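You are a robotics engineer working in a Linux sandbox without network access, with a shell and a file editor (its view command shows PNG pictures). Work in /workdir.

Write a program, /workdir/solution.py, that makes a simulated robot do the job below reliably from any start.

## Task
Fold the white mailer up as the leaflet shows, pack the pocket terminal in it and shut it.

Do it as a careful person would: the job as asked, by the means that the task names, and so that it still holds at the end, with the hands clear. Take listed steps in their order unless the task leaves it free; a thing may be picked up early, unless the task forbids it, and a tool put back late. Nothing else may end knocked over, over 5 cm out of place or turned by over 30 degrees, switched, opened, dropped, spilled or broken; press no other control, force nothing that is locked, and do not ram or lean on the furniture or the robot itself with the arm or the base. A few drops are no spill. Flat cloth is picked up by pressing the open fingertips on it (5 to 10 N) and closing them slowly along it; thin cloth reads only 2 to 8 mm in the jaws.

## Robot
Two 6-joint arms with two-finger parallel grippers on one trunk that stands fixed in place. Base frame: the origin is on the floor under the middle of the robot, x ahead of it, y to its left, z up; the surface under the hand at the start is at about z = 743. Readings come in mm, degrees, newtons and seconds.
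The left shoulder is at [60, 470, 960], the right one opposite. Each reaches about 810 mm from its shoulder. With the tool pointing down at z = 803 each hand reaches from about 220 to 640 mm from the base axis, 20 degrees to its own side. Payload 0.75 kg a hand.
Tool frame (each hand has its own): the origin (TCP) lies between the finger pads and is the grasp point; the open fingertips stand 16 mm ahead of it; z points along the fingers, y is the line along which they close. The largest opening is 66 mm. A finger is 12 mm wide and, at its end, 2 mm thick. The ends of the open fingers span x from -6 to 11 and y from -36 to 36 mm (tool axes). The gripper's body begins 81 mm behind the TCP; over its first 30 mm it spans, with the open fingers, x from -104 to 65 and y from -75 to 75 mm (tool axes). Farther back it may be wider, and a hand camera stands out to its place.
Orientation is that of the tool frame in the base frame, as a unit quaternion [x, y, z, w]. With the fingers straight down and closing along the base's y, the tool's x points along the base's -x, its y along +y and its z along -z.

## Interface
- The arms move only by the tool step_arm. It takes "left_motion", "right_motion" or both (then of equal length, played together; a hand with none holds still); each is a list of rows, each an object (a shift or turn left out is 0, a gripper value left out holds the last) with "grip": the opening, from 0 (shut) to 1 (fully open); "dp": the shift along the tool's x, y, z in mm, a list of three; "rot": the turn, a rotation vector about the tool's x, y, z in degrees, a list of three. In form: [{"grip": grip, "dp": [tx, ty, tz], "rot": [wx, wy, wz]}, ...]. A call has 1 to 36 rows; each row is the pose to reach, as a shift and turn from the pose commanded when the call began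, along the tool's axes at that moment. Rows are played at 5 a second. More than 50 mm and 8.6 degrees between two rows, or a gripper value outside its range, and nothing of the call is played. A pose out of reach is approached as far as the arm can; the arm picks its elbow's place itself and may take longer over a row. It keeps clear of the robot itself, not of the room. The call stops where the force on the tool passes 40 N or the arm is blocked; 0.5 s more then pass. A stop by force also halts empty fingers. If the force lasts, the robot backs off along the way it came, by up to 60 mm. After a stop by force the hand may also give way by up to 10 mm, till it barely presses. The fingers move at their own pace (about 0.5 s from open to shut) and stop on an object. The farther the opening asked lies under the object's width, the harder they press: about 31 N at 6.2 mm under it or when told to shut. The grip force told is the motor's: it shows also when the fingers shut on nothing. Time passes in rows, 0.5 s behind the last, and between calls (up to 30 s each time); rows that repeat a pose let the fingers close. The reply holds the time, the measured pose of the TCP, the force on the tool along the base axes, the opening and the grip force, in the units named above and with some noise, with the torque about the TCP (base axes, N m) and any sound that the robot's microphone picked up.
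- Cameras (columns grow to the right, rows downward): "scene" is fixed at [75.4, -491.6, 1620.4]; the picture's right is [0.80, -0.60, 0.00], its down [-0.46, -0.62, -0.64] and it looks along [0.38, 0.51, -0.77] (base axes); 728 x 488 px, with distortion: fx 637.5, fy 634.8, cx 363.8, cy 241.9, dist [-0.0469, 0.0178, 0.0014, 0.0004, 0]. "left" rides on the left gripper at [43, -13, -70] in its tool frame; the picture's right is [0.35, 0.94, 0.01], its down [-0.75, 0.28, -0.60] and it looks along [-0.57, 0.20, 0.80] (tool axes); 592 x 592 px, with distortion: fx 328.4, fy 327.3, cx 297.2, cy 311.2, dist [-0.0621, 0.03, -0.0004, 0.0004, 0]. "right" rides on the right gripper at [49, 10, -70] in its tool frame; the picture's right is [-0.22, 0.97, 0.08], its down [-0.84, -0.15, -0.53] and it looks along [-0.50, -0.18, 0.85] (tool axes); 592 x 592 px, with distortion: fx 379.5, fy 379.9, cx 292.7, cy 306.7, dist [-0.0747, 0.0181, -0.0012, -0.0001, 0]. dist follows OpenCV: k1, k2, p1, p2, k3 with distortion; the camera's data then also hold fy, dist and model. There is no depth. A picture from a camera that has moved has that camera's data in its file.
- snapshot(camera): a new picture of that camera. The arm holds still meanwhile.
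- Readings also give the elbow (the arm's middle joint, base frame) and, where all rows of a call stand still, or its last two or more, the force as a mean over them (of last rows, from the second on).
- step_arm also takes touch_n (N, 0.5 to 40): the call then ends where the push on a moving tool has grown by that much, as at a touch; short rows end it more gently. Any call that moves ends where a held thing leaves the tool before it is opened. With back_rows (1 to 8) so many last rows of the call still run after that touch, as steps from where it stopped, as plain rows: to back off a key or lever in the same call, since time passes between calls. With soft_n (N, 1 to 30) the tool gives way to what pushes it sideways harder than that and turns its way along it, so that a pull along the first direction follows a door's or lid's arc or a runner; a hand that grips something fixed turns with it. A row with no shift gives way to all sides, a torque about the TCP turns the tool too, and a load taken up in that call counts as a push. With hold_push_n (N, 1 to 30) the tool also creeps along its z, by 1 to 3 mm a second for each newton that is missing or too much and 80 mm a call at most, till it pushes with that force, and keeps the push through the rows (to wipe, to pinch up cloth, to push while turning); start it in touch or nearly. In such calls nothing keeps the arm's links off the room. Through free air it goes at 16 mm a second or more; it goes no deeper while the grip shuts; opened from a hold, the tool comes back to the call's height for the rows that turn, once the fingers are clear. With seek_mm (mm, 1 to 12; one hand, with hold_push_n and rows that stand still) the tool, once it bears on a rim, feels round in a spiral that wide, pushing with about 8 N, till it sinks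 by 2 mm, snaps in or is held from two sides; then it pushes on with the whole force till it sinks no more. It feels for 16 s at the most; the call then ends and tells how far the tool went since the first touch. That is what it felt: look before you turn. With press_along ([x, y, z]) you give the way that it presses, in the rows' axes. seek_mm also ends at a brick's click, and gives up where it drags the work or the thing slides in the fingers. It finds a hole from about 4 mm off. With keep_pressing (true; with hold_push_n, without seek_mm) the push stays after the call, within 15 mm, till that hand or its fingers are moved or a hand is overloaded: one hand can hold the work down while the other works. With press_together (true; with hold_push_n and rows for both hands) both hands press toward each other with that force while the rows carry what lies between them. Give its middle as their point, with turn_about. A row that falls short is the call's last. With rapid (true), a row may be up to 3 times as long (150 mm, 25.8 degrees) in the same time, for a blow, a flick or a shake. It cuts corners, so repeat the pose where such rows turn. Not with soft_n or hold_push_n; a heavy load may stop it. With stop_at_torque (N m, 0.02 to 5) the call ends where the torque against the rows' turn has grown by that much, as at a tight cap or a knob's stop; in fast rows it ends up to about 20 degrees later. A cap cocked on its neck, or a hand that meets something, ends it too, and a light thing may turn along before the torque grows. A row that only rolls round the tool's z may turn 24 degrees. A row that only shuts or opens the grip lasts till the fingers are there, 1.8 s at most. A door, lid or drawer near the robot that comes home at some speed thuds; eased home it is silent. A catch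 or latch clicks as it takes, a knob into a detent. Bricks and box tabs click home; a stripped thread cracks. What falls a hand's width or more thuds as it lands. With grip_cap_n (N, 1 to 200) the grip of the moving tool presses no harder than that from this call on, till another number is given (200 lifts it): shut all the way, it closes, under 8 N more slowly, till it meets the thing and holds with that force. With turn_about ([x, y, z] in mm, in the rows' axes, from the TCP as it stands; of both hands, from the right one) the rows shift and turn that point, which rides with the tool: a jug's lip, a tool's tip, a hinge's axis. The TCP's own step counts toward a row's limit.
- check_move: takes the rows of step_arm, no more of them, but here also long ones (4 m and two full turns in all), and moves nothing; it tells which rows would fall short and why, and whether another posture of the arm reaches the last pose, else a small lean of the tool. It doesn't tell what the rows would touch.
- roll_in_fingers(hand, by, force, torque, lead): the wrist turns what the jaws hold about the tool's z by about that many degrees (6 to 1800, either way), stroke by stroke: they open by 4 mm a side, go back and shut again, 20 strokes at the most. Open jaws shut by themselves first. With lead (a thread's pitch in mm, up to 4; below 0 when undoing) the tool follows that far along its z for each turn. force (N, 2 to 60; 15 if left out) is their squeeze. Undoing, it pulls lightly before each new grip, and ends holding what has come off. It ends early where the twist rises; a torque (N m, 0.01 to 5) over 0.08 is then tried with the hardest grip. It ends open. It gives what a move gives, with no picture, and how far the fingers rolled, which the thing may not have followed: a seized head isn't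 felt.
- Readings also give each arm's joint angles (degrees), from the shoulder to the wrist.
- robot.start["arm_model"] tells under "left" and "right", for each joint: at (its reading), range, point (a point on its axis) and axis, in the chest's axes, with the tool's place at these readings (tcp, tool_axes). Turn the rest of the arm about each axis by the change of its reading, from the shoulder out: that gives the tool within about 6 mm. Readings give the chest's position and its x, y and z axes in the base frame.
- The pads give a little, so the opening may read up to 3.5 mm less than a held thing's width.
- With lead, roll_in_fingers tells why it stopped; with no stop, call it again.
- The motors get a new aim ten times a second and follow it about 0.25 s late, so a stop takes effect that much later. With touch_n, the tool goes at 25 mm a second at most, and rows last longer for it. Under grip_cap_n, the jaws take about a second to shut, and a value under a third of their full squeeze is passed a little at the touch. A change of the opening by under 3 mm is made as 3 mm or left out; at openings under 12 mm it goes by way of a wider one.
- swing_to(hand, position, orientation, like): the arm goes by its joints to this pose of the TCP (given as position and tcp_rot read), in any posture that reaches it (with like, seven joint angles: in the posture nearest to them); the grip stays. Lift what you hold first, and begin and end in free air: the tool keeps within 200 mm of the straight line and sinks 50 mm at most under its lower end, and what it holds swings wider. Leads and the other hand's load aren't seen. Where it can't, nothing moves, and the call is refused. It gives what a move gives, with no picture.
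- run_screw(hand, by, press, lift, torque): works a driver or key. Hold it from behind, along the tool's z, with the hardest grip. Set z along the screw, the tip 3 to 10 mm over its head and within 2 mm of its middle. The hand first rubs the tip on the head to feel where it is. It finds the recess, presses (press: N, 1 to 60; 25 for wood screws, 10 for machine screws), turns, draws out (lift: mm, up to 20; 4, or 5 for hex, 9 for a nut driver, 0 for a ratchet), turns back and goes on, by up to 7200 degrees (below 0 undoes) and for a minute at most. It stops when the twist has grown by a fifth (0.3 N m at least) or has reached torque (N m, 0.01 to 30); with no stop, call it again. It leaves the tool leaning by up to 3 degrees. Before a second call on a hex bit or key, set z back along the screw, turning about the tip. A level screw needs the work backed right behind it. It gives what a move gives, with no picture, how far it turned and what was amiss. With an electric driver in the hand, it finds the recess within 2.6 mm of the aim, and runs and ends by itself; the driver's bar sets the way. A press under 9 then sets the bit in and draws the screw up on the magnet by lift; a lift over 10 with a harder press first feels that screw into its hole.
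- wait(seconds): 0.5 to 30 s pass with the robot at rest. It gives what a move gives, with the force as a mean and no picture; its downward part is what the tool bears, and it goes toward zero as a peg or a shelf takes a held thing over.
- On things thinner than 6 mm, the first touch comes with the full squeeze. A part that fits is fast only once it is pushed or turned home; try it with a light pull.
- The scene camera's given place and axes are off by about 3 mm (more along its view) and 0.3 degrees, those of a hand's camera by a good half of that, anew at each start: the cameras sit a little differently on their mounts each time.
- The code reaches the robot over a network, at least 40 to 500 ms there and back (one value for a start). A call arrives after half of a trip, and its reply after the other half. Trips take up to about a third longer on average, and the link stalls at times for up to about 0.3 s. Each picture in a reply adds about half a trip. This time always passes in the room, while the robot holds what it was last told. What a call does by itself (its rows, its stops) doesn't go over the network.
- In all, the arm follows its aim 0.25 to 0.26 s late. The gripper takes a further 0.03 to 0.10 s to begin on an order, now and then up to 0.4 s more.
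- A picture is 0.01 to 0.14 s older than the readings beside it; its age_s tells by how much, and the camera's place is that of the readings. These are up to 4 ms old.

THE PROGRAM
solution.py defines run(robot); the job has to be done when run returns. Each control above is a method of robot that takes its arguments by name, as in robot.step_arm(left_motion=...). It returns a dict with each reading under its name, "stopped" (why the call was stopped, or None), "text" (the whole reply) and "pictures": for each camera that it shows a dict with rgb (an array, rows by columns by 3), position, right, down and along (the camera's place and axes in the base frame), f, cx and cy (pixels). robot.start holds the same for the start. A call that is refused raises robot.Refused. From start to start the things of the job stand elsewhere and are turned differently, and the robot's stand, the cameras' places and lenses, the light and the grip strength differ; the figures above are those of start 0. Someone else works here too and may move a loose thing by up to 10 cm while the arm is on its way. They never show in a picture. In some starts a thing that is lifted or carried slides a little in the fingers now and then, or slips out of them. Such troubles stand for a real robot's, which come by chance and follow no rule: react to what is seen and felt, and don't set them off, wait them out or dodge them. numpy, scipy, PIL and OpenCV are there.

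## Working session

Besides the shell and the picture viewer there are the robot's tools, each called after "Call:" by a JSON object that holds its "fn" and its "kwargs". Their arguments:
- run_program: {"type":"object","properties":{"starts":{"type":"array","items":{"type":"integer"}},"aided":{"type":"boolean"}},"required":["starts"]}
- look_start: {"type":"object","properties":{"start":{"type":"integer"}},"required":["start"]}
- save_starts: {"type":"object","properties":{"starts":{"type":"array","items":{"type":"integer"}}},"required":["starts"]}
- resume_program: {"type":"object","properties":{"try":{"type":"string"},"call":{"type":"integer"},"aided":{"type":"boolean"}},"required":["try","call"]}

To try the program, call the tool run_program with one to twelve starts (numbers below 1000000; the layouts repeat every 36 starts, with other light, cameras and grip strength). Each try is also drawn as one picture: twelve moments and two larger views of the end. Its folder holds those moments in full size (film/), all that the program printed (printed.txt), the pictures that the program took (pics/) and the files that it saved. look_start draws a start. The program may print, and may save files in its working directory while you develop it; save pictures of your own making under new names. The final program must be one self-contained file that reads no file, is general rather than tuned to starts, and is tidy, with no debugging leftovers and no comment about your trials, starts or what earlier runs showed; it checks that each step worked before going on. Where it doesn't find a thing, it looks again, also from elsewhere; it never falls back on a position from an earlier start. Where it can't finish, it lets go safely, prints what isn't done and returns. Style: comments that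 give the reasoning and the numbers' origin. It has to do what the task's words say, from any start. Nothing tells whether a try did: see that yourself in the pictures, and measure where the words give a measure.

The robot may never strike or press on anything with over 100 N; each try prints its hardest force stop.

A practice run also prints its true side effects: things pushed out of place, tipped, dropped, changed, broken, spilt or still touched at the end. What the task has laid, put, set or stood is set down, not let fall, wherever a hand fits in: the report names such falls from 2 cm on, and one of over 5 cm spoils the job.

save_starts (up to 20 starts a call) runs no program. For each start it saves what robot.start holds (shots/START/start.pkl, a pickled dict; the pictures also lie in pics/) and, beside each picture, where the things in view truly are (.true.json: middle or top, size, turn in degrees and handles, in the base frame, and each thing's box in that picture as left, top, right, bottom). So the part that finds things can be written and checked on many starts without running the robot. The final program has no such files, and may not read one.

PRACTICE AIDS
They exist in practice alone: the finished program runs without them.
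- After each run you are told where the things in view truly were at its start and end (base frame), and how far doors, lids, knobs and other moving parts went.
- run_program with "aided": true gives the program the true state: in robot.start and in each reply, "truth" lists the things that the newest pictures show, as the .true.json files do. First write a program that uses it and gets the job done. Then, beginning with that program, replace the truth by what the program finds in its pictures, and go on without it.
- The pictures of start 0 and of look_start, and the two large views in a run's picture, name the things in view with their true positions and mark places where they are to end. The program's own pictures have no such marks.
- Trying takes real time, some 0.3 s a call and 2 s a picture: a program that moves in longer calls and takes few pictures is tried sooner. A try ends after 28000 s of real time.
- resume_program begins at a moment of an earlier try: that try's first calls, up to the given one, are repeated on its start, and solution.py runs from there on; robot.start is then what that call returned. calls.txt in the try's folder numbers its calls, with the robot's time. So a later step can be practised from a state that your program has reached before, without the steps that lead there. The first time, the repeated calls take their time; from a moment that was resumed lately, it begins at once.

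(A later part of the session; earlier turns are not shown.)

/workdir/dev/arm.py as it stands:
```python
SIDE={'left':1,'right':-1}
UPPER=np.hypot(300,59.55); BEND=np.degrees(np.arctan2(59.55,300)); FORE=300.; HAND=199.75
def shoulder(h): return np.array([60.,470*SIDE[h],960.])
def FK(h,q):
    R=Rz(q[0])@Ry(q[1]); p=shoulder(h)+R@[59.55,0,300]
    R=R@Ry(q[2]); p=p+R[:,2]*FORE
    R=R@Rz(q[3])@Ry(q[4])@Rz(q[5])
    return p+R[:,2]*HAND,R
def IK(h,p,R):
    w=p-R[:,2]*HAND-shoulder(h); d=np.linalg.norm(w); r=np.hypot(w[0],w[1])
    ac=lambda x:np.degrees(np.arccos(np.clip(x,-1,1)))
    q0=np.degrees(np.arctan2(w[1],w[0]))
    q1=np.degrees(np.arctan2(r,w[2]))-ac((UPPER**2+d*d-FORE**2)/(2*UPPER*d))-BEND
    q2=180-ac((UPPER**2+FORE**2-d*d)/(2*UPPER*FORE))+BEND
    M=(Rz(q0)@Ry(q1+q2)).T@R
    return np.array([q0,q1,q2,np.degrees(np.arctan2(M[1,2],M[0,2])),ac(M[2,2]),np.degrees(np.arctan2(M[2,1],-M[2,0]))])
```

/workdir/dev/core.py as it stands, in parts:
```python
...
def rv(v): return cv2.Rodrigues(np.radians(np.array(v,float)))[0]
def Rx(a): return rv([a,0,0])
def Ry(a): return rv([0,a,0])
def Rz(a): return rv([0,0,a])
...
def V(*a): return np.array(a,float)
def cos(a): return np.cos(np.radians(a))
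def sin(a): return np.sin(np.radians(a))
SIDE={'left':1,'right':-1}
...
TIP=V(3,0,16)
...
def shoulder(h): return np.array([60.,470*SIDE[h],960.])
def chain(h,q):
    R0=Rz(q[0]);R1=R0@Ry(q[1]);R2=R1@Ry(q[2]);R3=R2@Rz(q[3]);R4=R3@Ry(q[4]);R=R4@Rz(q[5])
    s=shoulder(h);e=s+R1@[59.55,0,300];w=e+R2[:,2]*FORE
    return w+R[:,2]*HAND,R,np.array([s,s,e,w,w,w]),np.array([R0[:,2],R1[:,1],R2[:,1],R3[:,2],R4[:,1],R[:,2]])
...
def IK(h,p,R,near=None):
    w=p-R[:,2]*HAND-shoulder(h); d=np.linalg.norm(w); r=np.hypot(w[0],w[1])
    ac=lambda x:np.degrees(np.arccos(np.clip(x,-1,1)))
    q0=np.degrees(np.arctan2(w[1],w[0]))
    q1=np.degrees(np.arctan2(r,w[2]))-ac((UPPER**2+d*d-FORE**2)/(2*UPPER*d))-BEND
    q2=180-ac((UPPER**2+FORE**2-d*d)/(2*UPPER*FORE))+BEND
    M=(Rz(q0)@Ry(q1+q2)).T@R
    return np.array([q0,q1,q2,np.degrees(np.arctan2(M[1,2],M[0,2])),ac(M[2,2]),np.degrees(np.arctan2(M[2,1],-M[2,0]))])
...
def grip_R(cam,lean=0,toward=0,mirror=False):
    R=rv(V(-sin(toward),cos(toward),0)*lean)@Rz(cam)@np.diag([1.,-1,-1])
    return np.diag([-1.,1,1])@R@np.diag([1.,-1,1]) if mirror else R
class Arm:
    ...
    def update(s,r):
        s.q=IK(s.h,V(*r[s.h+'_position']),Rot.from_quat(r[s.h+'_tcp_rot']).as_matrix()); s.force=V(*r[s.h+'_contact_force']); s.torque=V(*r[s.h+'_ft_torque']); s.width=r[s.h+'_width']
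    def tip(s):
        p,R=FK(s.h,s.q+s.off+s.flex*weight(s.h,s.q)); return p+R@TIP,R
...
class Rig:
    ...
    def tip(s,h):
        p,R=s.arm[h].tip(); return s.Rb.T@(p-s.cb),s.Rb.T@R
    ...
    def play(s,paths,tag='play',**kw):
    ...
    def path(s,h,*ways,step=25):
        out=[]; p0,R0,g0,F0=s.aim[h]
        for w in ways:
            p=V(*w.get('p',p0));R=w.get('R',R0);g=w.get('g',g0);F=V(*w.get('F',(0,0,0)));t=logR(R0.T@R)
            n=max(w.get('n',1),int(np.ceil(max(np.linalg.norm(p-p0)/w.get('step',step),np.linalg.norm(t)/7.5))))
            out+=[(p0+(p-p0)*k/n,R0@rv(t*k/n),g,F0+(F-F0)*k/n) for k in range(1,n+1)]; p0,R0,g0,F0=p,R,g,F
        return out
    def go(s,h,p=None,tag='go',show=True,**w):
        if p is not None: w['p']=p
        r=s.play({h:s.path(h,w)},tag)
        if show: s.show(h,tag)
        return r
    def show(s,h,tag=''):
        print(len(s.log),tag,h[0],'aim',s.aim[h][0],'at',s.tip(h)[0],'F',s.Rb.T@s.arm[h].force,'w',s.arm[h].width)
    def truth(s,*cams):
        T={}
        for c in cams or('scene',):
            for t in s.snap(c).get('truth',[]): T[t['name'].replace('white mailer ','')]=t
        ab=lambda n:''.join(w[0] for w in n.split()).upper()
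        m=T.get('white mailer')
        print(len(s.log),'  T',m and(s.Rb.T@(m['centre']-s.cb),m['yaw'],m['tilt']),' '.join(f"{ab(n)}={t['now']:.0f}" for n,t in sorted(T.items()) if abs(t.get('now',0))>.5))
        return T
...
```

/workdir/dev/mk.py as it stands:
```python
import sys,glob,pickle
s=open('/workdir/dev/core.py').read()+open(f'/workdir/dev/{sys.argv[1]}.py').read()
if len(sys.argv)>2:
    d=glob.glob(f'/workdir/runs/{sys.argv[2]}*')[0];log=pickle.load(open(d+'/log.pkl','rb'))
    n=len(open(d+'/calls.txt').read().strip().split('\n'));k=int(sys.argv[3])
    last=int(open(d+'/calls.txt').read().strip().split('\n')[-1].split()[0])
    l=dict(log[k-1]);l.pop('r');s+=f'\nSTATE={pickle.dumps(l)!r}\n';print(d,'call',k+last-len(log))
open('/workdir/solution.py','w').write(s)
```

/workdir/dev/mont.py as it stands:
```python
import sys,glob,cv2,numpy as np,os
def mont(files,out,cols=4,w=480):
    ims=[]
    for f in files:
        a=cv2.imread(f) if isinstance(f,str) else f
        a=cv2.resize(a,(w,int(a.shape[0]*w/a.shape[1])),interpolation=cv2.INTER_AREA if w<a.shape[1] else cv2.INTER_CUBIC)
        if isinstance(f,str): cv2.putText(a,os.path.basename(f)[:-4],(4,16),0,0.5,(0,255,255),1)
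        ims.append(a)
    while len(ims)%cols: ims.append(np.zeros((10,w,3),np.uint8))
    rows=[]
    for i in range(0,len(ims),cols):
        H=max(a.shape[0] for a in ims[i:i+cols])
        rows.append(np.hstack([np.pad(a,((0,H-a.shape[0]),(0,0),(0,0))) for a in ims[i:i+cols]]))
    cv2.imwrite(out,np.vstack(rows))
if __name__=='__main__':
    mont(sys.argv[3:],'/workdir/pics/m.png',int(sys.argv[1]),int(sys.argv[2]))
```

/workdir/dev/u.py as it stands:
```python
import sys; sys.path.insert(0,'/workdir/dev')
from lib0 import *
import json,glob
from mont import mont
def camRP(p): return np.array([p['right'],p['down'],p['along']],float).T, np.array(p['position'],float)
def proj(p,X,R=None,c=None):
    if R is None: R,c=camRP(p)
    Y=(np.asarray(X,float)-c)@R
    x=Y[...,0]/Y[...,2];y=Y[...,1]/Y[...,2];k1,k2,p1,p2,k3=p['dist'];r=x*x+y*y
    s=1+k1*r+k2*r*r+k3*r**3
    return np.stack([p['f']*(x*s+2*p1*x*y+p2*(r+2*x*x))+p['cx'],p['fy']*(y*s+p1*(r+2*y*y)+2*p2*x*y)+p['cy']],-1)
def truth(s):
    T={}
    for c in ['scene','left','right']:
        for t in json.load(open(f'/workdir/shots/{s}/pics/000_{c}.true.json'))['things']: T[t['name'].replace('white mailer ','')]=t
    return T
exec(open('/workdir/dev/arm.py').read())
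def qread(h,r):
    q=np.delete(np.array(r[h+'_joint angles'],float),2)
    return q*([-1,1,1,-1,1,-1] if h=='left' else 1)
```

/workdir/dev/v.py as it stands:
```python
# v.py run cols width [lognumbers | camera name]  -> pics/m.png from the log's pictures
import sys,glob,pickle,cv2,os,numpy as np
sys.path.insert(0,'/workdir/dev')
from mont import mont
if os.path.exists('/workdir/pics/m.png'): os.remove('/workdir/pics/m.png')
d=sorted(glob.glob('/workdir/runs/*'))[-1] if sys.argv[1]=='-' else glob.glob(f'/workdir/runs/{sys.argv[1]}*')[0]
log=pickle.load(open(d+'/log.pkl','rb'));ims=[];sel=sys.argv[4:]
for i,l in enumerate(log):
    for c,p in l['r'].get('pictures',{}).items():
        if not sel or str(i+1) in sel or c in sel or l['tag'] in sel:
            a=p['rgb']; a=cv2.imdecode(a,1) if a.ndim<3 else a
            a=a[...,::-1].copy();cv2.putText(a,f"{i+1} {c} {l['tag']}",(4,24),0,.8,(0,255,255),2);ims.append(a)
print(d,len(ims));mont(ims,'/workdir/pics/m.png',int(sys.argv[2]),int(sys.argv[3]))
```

Call:
{"fn": "resume_program", "kwargs": {"try": "010_start0", "call": 55, "aided": true}}

```text
start 0: the program ran to its end; ended at 135 s after 49 calls; force stops 0; side effects: pack box is still touched; pack box back is still touched; picture: runs/011_start0/film.png
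truly, at the start (base frame, mm): white mailer middle [321.0, -31.0, 744.0], turned -92.0 degrees; pocket terminal middle [590.0, -297.0, 756.0], turned 93.0 degrees; white mailer inside top [325.0, -31.0, 745.0], turned -92.0 degrees; white mailer right inner wall middle [316.0, -209.0, 744.0], turned to 0.0 degrees (shut 90.0, open 0.0); white mailer right wall top middle [317.0, -181.0, 744.0], turned to 0.0 degrees (shut 90.0, open 0.0); white mailer left outer wall middle [325.0, 91.0, 744.0], turned to 0.0 degrees (shut 90.0, open 0.0); white mailer left back ear middle [405.0, 85.0, 744.0], turned to 0.0 degrees (shut 90.0, open 0.0); white mailer right outer wall middle [318.0, -153.0, 744.0], turned to 0.0 degrees (shut 90.0, open 0.0); white mailer left wall top middle [326.0, 120.0, 744.0], turned to 0.0 degrees (shut 90.0, open 0.0); white mailer back wall middle [404.0, -33.0, 744.0], turned to -0.0 degrees (shut 90.0, open 0.0); white mailer right back ear middle [399.0, -151.0, 744.0], turned to 0.0 degrees (shut 90.0, open 0.0); white mailer left inner wall middle [327.0, 147.0, 744.0], turned to 0.0 degrees (shut 90.0, open 0.0); white mailer left front ear middle [244.0, 89.0, 744.0], turned to -0.0 degrees (shut 90.0, open 0.0); white mailer front wall middle [240.0, -28.0, 744.0], turned to 0.0 degrees (shut 90.0, open 0.0); white mailer left lid wing middle [490.0, 71.0, 744.0], turned to 0.0 degrees (shut 90.0, open 0.0); white mailer right front ear middle [238.0, -146.0, 744.0], turned to -0.0 degrees (shut 90.0, open 0.0)
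truly, at the end (base frame, mm): white mailer middle [326.0, -33.0, 744.0], turned -93.0 degrees; pocket terminal middle [590.0, -297.0, 756.0], turned 93.0 degrees; white mailer inside top [330.0, -34.0, 745.0], turned -93.0 degrees; white mailer left inner wall middle [337.0, 145.0, 744.0], turned to 0.4 degrees (shut 90.0, open 0.0); white mailer right back ear middle [400.0, -156.0, 744.0], turned to 0.2 degrees (shut 90.0, open 0.0); white mailer left wall top middle [335.0, 117.0, 744.0], turned to 0.3 degrees (shut 90.0, open 0.0); white mailer back wall middle [408.0, -38.0, 744.0], turned to -0.0 degrees (shut 90.0, open 0.0); white mailer left outer wall middle [333.0, 88.0, 744.0], turned to 0.0 degrees (shut 90.0, open 0.0); white mailer right outer wall middle [319.0, -155.0, 744.0], turned to 0.0 degrees (shut 90.0, open 0.0); white mailer right lid wing middle [485.0, -149.0, 744.0], turned to 0.5 degrees (shut 90.0, open 0.0); white mailer left front ear middle [253.0, 89.0, 744.0], turned to 0.0 degrees (shut 90.0, open 0.0); white mailer left back ear middle [412.0, 56.0, 768.0], turned to 88.7 degrees (shut 90.0, open 0.0); white mailer lid middle [489.0, -43.0, 744.0], turned to 0.1 degrees (shut 90.0, open 0.0); white mailer right front ear middle [239.0, -146.0, 744.0], turned to 0.0 degrees (shut 90.0, open 0.0); white mailer front wall middle [245.0, -29.0, 744.0], turned to 0.0 degrees (shut 90.0, open 0.0); white mailer left lid wing middle [497.0, 64.0, 744.0], turned to 0.1 degrees (shut 90.0, open 0.0)
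truly, parts that move: white mailer right inner wall turns from 90 (shut) to 0 (open) degrees: 0 at the start, 0 to 0 on the way, -0 at the end; white mailer right wall top turns from 90 (shut) to 0 (open) degrees: 0 at the start, 0 to 0 on the way, -0 at the end; white mailer left outer wall turns from 90 (shut) to 0 (open) degrees: 0 at the start, 0 to 8.9 on the way, 0 at the end; white mailer left back ear turns from 90 (shut) to 0 (open) degrees: 0 at the start, 0 to 168.3 on the way, 88.7 at the end; white mailer right outer wall turns from 90 (shut) to 0 (open) degrees: 0 at the start, 0 to 0 on the way, 0 at the end; white mailer left wall top turns from 90 (shut) to 0 (open) degrees: 0 at the start, 0 to 5.3 on the way, 0.3 at the end; white mailer back wall turns from 90 (shut) to 0 (open) degrees: -0 at the start, -0.1 to -0 on the way, -0 at the end; white mailer right back ear turns from 90 (shut) to 0 (open) degrees: 0 at the start, 0 to 0.2 on the way, 0.2 at the end
5  l aim [-112.4   84.    35.9] at [-114.3   83.9   33.2] F [ 3.   2.7 -1.8] w 0.0
7   T (array([-0.1,  4.6,  1. ]), -93.0, 0) LBE=88
10   T (array([-0.1,  4.6,  1. ]), -93.0, 0) LBE=114
13  l aim [-126.3   84.    22. ] at [-128.1   83.    18.7] F [ 3.1  2.6 -1.8] w 0.0
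15   T (array([-0.1,  4.6,  1. ]), -93.0, 0) LBE=89
18   T (array([-0.1,  4.6,  1. ]), -93.0, 0) LBE=115
21  l aim [-131.4   84.     3. ] at [-132.    84.4    2.7] F [0.2 0.2 0.2] w 0.0
23   T (array([-0.1,  4.6,  1. ]), -93.0, 0) LBE=89
26   T (array([-0.1,  4.6,  1. ]), -93.0, 0) LBE=114
31 go l aim [-163.7    8.     7.9] at [-172.4    9.9    7.7] F [-8.5 -4.9  9.1] w 66.1
32 go l aim [-161.7    8.    12.9] at [-168.4    9.9    9.3] F [-3.  -0.1 -1.7] w 66.1
33   T (array([-0.1,  4.6,  1. ]), -93.0, 0) LBE=89 LOW=1
35   T (array([-0.1,  4.6,  1. ]), -93.0, 0) LBE=89 LOW=1
38 go l aim [-163.7    8.     7.9] at [-172.1    9.9    7.7] F [-8.8 -3.4  9.4] w 66.1
39 go l aim [-161.7    8.    18.9] at [-167.8   10.1   16. ] F [-2.7  0.3 -0.2] w 66.1
40   T (array([-0.1,  4.6,  1. ]), -93.0, 0) LBE=89 LIW=2 LOW=3 LWT=3
42   T (array([-0.1,  4.6,  1. ]), -93.0, 0) LBE=89 LIW=1 LWT=1
45 go l aim [-163.7    8.     7.9] at [-171.1    9.5    7.8] F [-7.5 -3.5  9. ] w 66.1
46 go l aim [-161.7    8.    31.9] at [-165.     9.3   30.9] F [-0.8  0.2 -1.9] w 66.1
47   T (array([-0.1,  4.6,  1. ]), -93.0, 0) LBE=89 LIW=5 LOW=9 LWT=5
49   T (array([-0.1,  4.6,  1. ]), -93.0, 0) LBE=89
```

View /workdir/pics/m.png

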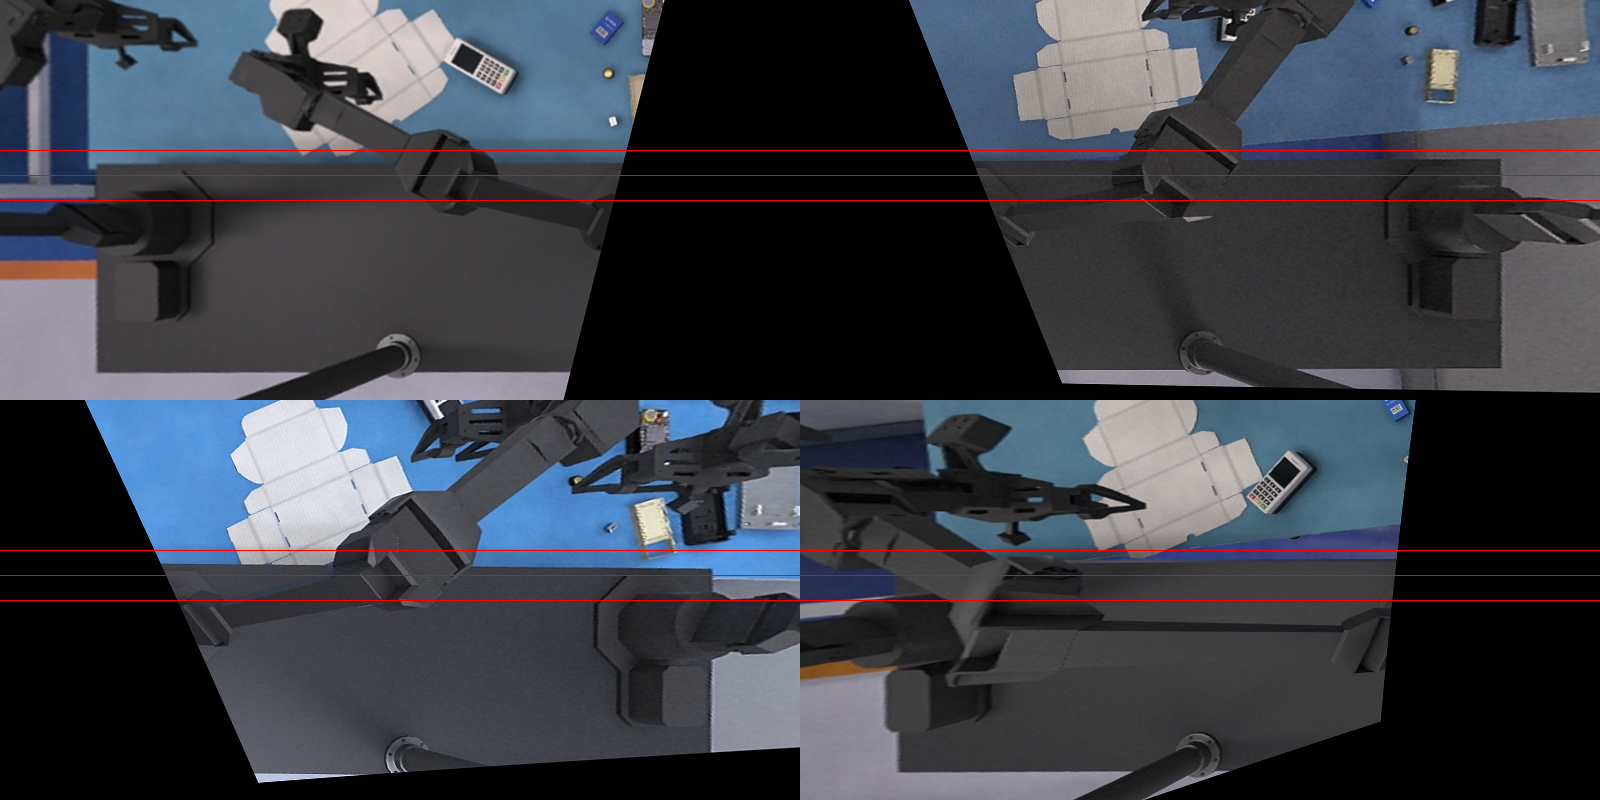

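```bash
cd /workdir; python3 dev/v.py 011 4 450 6 7 9 10 14 17 40 47; head -3 runs/011_start0/calls.txt; tail -1 runs/011_start0/calls.txt
```

```text
/workdir/runs/011_start0 8
1 2.0 s swing_to
2 3.9 s swing_to
3 5.4 s step_arm
104 134.7 s snapshot
```

View /workdir/pics/m.png

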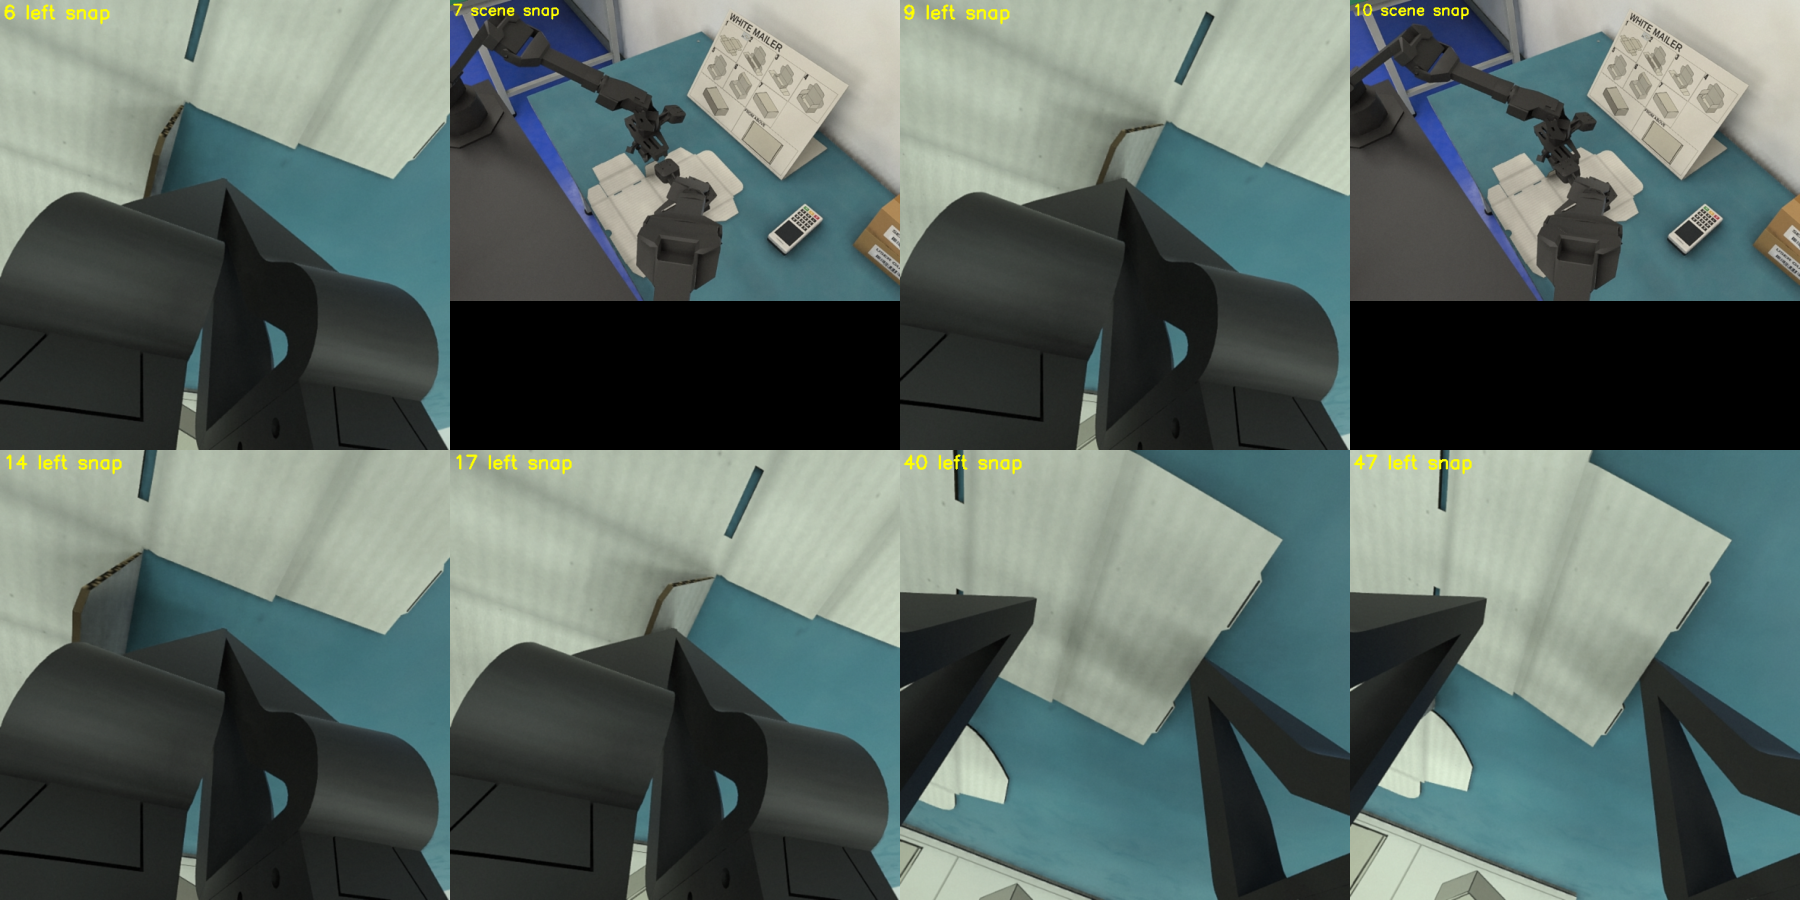

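```bash
cd /workdir/dev; cat > lg.py <<'EOF'
# lg.py run from to : aims, places and forces from a log
from core import *
import sys,glob
d=sorted(glob.glob('/workdir/runs/*'))[-1] if sys.argv[1]=='-' else glob.glob(f'/workdir/runs/{sys.argv[1]}*')[0]
log=pickle.load(open(d+'/log.pkl','rb'))
for i in range(int(sys.argv[2])-1,min(len(log),int(sys.argv[3]))):
    l=log[i];o=[]
    if 'left_position' not in l['r']: continue
    for h in SIDE:
        a=Arm.__new__(Arm);a.__dict__.update(l['arm'][h]);o+=['|',l['aim'][h][0],l['Rb'].T@(a.tip()[0]-l['cb'])-l['aim'][h][0],'F',np.round(l['Rb'].T@a.force)]
    print(i+1,l['tag'],*o)
EOF
python3 lg.py 011 1 13
```

```text
1 go | [-100.   84.   80.] [-0.8  0.1  0.1] F [-2. -3.  0.] | [70. 60.  2.] [2.3 2.4 0.5] F [ 0.  1. 19.]
2 go | [-65.  84.  80.] [-1.5 -0.3 -0. ] F [-4. -3. -0.] | [70. 60.  2.] [2.3 2.4 0.5] F [ 0.  2. 19.]
3 go | [-65.  84.  70.] [1. 2. 5.] F [-3. -0.  7.] | [70. 60.  2.] [2.5 2.5 0.4] F [ 1.  3. 19.]
4 go | [-69.   84.   32.1] [11.8  8.4 39.3] F [-15. -10.  32.] | [70. 60.  2.] [2.6 3.2 0.2] F [-0.  3. 17.]
5 play | [-112.4   84.    35.9] [-1.9 -0.1 -2.7] F [ 3.  3. -2.] | [70. 60.  2.] [2.2 2.4 0.4] F [ 1.  3. 20.]
8 play | [-69.   84.   32.1] [-9.   6.   0.9] F [-13.  -4.   4.] | [70. 60.  2.] [2.4 2.6 0.2] F [ 4.  0. 20.]
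11 go | [-65.  84.  70.] [-19.3   2.8 -23. ] F [ -8.  -0. -10.] | [70. 60.  2.] [2.4 2.5 0.3] F [ 6. -3. 22.]
12 go | [-69.   84.   32.1] [-6.8  7.7  0.3] F [0. 1. 1.] | [70. 60.  2.] [2.5 2.6 0.3] F [ 1.  1. 22.]
13 play | [-126.3   84.    22. ] [-1.8 -1.  -3.3] F [ 3.  3. -2.] | [70. 60.  2.] [2.5 2.6 0.3] F [ 1.  0. 23.]
```

```bash
cd /workdir/dev
cat > e5.py <<'EOF'
def main(g):
    R=grip_R(0,12,180); Y=80; s=dict(show=False,step=10)
    g.go(L,(-130,Y,90),**s);g.go(L,R=grip_R(-20,12,180),**s);g.go(L,(-65,Y,80),g=0,**s)
    on=lambda a:V(-93.4-36*cos(a),Y,3+36*sin(a))
    for lo in(80,55,30,0):
        g.go(L,on(140),**s)
        g.play({L:g.path(L,*[dict(p=on(a)) for a in range(120,lo-1,-5)])});g.show(L);g.truth(L,'scene')
        g.play({L:g.path(L,*[dict(p=on(a)) for a in range(lo,141,10)])});g.truth(L,'scene')
EOF
python3 mk.py e5 010 55
cat > geo.py <<'EOF'
from core import *
from scipy.spatial import ConvexHull
import itertools
def bx(x,y,z): return np.array(list(itertools.product(x,y,z)),float)
def hand_parts(h,g):
    w=g*33;P={}
    for s in(1,-1):
        P['f%+d'%s]=np.vstack([bx((-2,8),(w,w+2.5),(16,)),bx((-21,22),(w,w+28),(-30,)),bx((-28,28),(w+2,w+31),(-42,-52))])*[1,s,1]
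        P['c%+d'%s]=bx((-21,21),(w+5,w+30),(-52,-72))*[1,s,1]
    P['rail']=bx((-21,21),(-79,79),(-71,-98));P['cam']=bx((20,65),(-30,5),(-68,-95))*[1,SIDE[h],1]
    P['motor']=bx((-38,30),(-35,35),(-86,-140));P['d405']=bx((-112,-35),(-23,23),(-95,-140));P['wrist']=bx((-25,25),(-28,28),(-140,-220))
    return P
def arm_parts(h,p,R,g,Rb,cb):
    tcp=p-R@TIP;P={k:v@R.T+tcp for k,v in hand_parts(h,g).items()}
    q=IK(h,Rb@tcp+cb,Rb@R);_,_,pts,axs=chain(h,q);R2=Rz(q[0])@Ry(q[1]+q[2])
    P['fore']=(bx((-25,25),(-30,30),(0,300))@R2.T+pts[2]-cb)@Rb
    return P,q,np.linalg.norm(Rb@(tcp-R[:,2]*HAND)+cb-shoulder(h))
def mir(P): return [(-x,y) for x,y in P]
def sym(P): return P+mir(P[::-1])
EAR=[(93.4,58),(142,58),(145.4,62),(145.4,91),(122,104.5),(93.4,106.5)]
WING=[(87.6,110.5),(100,114),(112,124),(123,139),(132,156),(132,197.5),(87.6,213)]
PAN={'B':(None,None,None,sym([(95.8,-56),(95.8,56)])),'FW':('B',(0,-56),(-1,0),sym([(93.4,-107.5),(93.4,-56)])),'BW':('B',(0,56),(1,0),sym([(93.4,56),(93.4,108.1)])),
 'L':('BW',(0,108.1),(1,0),sym([(87.6,108.1),(87.6,217.7)])),'TF':('L',(0,217.7),(1,0),sym([(83.5,217.7),(83.5,243),(77,258.5),(61.5,265)]))}
for n,s in(('R',1),('L',-1)):
    m=lambda P:[(s*x,y) for x,y in P];ax=(0,-s)
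    PAN[n+'OW']=('B',(s*95.8,0),ax,m([(95.8,-57),(147.8,-57),(147.8,57),(95.8,57)]))
    PAN[n+'WT']=(n+'OW',(s*147.8,0),ax,m([(147.8,-54),(152.6,-54),(152.6,54),(147.8,54)]))
    PAN[n+'IW']=(n+'WT',(s*152.6,0),ax,m([(152.6,-54),(203.5,-51),(203.5,51),(152.6,54)]))
    PAN[n+'BE']=('BW',(s*93.4,0),ax,m(EAR));PAN[n+'FE']=('FW',(s*93.4,0),ax,m([(x,-y) for x,y in EAR]));PAN[n+'LW']=('L',(s*87.6,0),ax,m(WING))
def frames(A):
    F={'B':(np.eye(3),np.zeros(3))}
    for n,(par,piv,ax,_) in PAN.items():
        if par: R,t=F[par];c=V(*piv,.8);Q=rv(V(*ax,0)*A.get(n,0));F[n]=(R@Q,t+R@(c-Q@c))
    return F
def box_parts(A):
    F=frames(A);return {n:np.array([(x,y,z) for z in(0,1.6) for x,y in PAN[n][3]])@F[n][0].T+F[n][1] for n in PAN}
from scipy.optimize import nnls
def dist(A,B):
    if np.linalg.norm(np.maximum(0,np.maximum(A.min(0)-B.max(0),B.min(0)-A.max(0))))>40: return 40.
    M=np.vstack([np.hstack([A.T,-B.T]),1e4*np.r_[np.ones(len(A)),np.zeros(len(B))],1e4*np.r_[np.zeros(len(A)),np.ones(len(B))]])
    return nnls(M,V(0,0,0,1e4,1e4),maxiter=2000)[1]
def check(poses,A={},cb=V(340,0,740),yaw=-90,lim=12,draw=False):
    Rb=Rz(yaw);S={'box':box_parts(A),'plat':{'p':(bx((-200,175),(-605,605),(813,833))-cb)@Rb}};out=[]
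    for h,w in poses.items():
        S[h],q,d=arm_parts(h,V(*w[0]),w[1],w[2],Rb,cb);out.append(f'{h[0]} q={np.round(q).astype(int)} d={d:.0f}')
        out+=[f'{k}/table={v[:,2].min():.0f}' for k,v in S[h].items() if v[:,2].min()<lim and k[0]!='f']
    for a,b in(('left','right'),('left','box'),('right','box'),('left','plat'),('right','plat'),('box','plat')):
        if a in S and b in S:
            for k,v in S[a].items():
                for j,w in S[b].items():
                    d=dist(v,w)
                    if d<(lim*2 if b=='right' else lim): out.append(f'{a[0]}.{k}/{b[0]}.{j}={d:.0f}')
    return (' '.join(out),S) if draw else ' '.join(out)
def render(S,views=((0,90),(90,0),(0,0),(-40,30)),sc=.8,W=450):
    ims=[]
    for az,el in views:
        R=(Rz(az)@Rx(-el)).T;im=np.full((W,W,3),60,np.uint8);F=[]
        for n,P in S.items():
            col=V(*{'box':(255,255,255),'plat':(90,90,90),'left':(255,140,80),'right':(80,140,255)}[n])
            for v in P.values():
                Y=(v-[0,30,80])@R.T;H=ConvexHull(Y)
                F+=[(Y[s,1].mean(),Y[s],col*(.45+.55*abs(e[:3]@V(.3,-.8,.5)))) for s,e in zip(H.simplices,H.equations) if e[1]<0]
        for _,T,c in sorted(F,key=lambda f:-f[0]): cv2.fillConvexPoly(im,(T[:,[0,2]]*[sc,-sc]+W/2).astype(np.int32),c.tolist())
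        ims.append(im)
    return np.hstack(ims)
EOF
rm -f ../pics/m.png; python3 - <<'EOF'
from u import proj
from geo import *
log=pickle.load(open('/workdir/runs/011_start0/log.pkl','rb'));ims=[]
st=pickle.load(open('/workdir/shots/6/start.pkl','rb'))
l=log[9]
for p,arms in((l['r']['pictures']['scene'],l['arm']),(st['pictures']['scene'],{h:Arm(h,st).__dict__ for h in SIDE})):
    im=cv2.resize((255*(p['rgb'][...,::-1]/255)**.6).astype(np.uint8),None,fx=3,fy=3,interpolation=cv2.INTER_CUBIC)
    for h in SIDE:
        a=Arm.__new__(Arm);a.__dict__.update(arms[h])
        for v in arm_parts(h,*a.tip(),a.grip,np.eye(3),np.zeros(3))[0].values():
            cv2.polylines(im,[cv2.convexHull((proj(p,v-[6,2,0])*3+1).astype(np.int32))],True,(0,255,255))
    ims.append(im)
cv2.imwrite('/workdir/pics/m.png',np.hstack([ims[0][300:1300,600:1400],ims[1][0:1000,500:1300]]))
EOF
```

```text
/workdir/runs/010_start0 call 55
```

Call:
{"fn": "resume_program", "kwargs": {"try": "010_start0", "call": 55, "aided": true}}

```text
start 0: the program ran to its end; ended at 119 s after 31 calls; force stops 0; side effects: pack box is still touched; pack box back is still touched; picture: runs/012_start0/film.png
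truly, at the start (base frame, mm): white mailer middle [321.0, -31.0, 744.0], turned -92.0 degrees; pocket terminal middle [590.0, -297.0, 756.0], turned 93.0 degrees; white mailer inside top [325.0, -31.0, 745.0], turned -92.0 degrees; white mailer right inner wall middle [316.0, -209.0, 744.0], turned to 0.0 degrees (shut 90.0, open 0.0); white mailer right wall top middle [317.0, -181.0, 744.0], turned to 0.0 degrees (shut 90.0, open 0.0); white mailer left outer wall middle [325.0, 91.0, 744.0], turned to 0.0 degrees (shut 90.0, open 0.0); white mailer left back ear middle [405.0, 85.0, 744.0], turned to 0.0 degrees (shut 90.0, open 0.0); white mailer right outer wall middle [318.0, -153.0, 744.0], turned to 0.0 degrees (shut 90.0, open 0.0); white mailer left wall top middle [326.0, 120.0, 744.0], turned to 0.0 degrees (shut 90.0, open 0.0); white mailer back wall middle [404.0, -33.0, 744.0], turned to -0.0 degrees (shut 90.0, open 0.0); white mailer right back ear middle [399.0, -151.0, 744.0], turned to 0.0 degrees (shut 90.0, open 0.0); white mailer left inner wall middle [327.0, 147.0, 744.0], turned to 0.0 degrees (shut 90.0, open 0.0); white mailer left front ear middle [244.0, 89.0, 744.0], turned to -0.0 degrees (shut 90.0, open 0.0); white mailer front wall middle [240.0, -28.0, 744.0], turned to 0.0 degrees (shut 90.0, open 0.0); white mailer left lid wing middle [490.0, 71.0, 744.0], turned to 0.0 degrees (shut 90.0, open 0.0); white mailer right front ear middle [238.0, -146.0, 744.0], turned to -0.0 degrees (shut 90.0, open 0.0)
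truly, at the end (base frame, mm): white mailer middle [326.0, -33.0, 744.0], turned -93.0 degrees; pocket terminal middle [590.0, -297.0, 756.0], turned 93.0 degrees; white mailer inside top [330.0, -33.0, 745.0], turned -93.0 degrees; white mailer left back ear middle [413.0, 77.0, 756.0], turned to 29.2 degrees (shut 90.0, open 0.0); white mailer right back ear middle [400.0, -155.0, 744.0], turned to 0.1 degrees (shut 90.0, open 0.0); white mailer back wall middle [408.0, -38.0, 744.0], turned to -0.0 degrees (shut 90.0, open 0.0); white mailer right outer wall middle [319.0, -155.0, 744.0], turned to 0.0 degrees (shut 90.0, open 0.0); white mailer left outer wall middle [333.0, 89.0, 744.0], turned to 0.1 degrees (shut 90.0, open 0.0); white mailer left lid wing middle [497.0, 64.0, 744.0], turned to 0.1 degrees (shut 90.0, open 0.0); white mailer left wall top middle [335.0, 117.0, 744.0], turned to -0.0 degrees (shut 90.0, open 0.0); white mailer right lid wing middle [485.0, -149.0, 744.0], turned to 0.3 degrees (shut 90.0, open 0.0); white mailer lid middle [489.0, -42.0, 744.0], turned to 0.0 degrees (shut 90.0, open 0.0); white mailer left inner wall middle [336.0, 145.0, 744.0], turned to -0.0 degrees (shut 90.0, open 0.0); white mailer right front ear middle [239.0, -146.0, 744.0], turned to 0.0 degrees (shut 90.0, open 0.0); white mailer front wall middle [245.0, -28.0, 744.0], turned to 0.0 degrees (shut 90.0, open 0.0); white mailer left front ear middle [253.0, 89.0, 744.0], turned to 0.0 degrees (shut 90.0, open 0.0)
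truly, parts that move: white mailer right inner wall turns from 90 (shut) to 0 (open) degrees: 0 at the start, 0 to 0 on the way, 0 at the end; white mailer right wall top turns from 90 (shut) to 0 (open) degrees: 0 at the start, 0 to 0 on the way, 0 at the end; white mailer left outer wall turns from 90 (shut) to 0 (open) degrees: 0 at the start, 0 to 0.1 on the way, 0.1 at the end; white mailer left back ear turns from 90 (shut) to 0 (open) degrees: 0 at the start, 0 to 88.7 on the way, 29.2 at the end; white mailer right outer wall turns from 90 (shut) to 0 (open) degrees: 0 at the start, 0 to 0 on the way, 0 at the end; white mailer left wall top turns from 90 (shut) to 0 (open) degrees: 0 at the start, 0 to 0 on the way, -0 at the end; white mailer back wall turns from 90 (shut) to 0 (open) degrees: -0 at the start, -0 to -0 on the way, -0 at the end; white mailer right back ear turns from 90 (shut) to 0 (open) degrees: 0 at the start, 0 to 0.1 on the way, 0.1 at the end
5  l aim [-99.7  80.   38.5] at [-100.3   78.4   36.2] F [ 2.6  2.  -1.3] w 0.0
7   T (array([-0.1,  4.6,  1. ]), -93.0, 0) LBE=61
10   T (array([-0.1,  4.6,  1. ]), -93.0, 0) LBE=69
12  l aim [-114.    80.    32.5] at [-113.7   78.5   30.8] F [2.6 1.5 0.2] w 0.0
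14   T (array([-0.1,  4.6,  1. ]), -93.0, 0) LBE=41
17   T (array([-0.1,  4.6,  1. ]), -93.0, 0) LBE=68
19  l aim [-124.6   80.    21. ] at [-123.4   79.    21.6] F [0.2 1.7 0.4] w 0.0
21   T (array([-0.1,  4.6,  1. ]), -93.0, 0) LBE=24
24   T (array([-0.1,  4.6,  1. ]), -93.0, 0) LBE=54
26  l aim [-129.4   80.     3. ] at [-128.9   78.5    3.7] F [-1.4 -1.6  5. ] w 0.0
28   T (array([-0.1,  4.6,  1. ]), -93.0, 0) 
31   T (array([-0.1,  4.6,  1. ]), -93.0, 0) LBE=29
```

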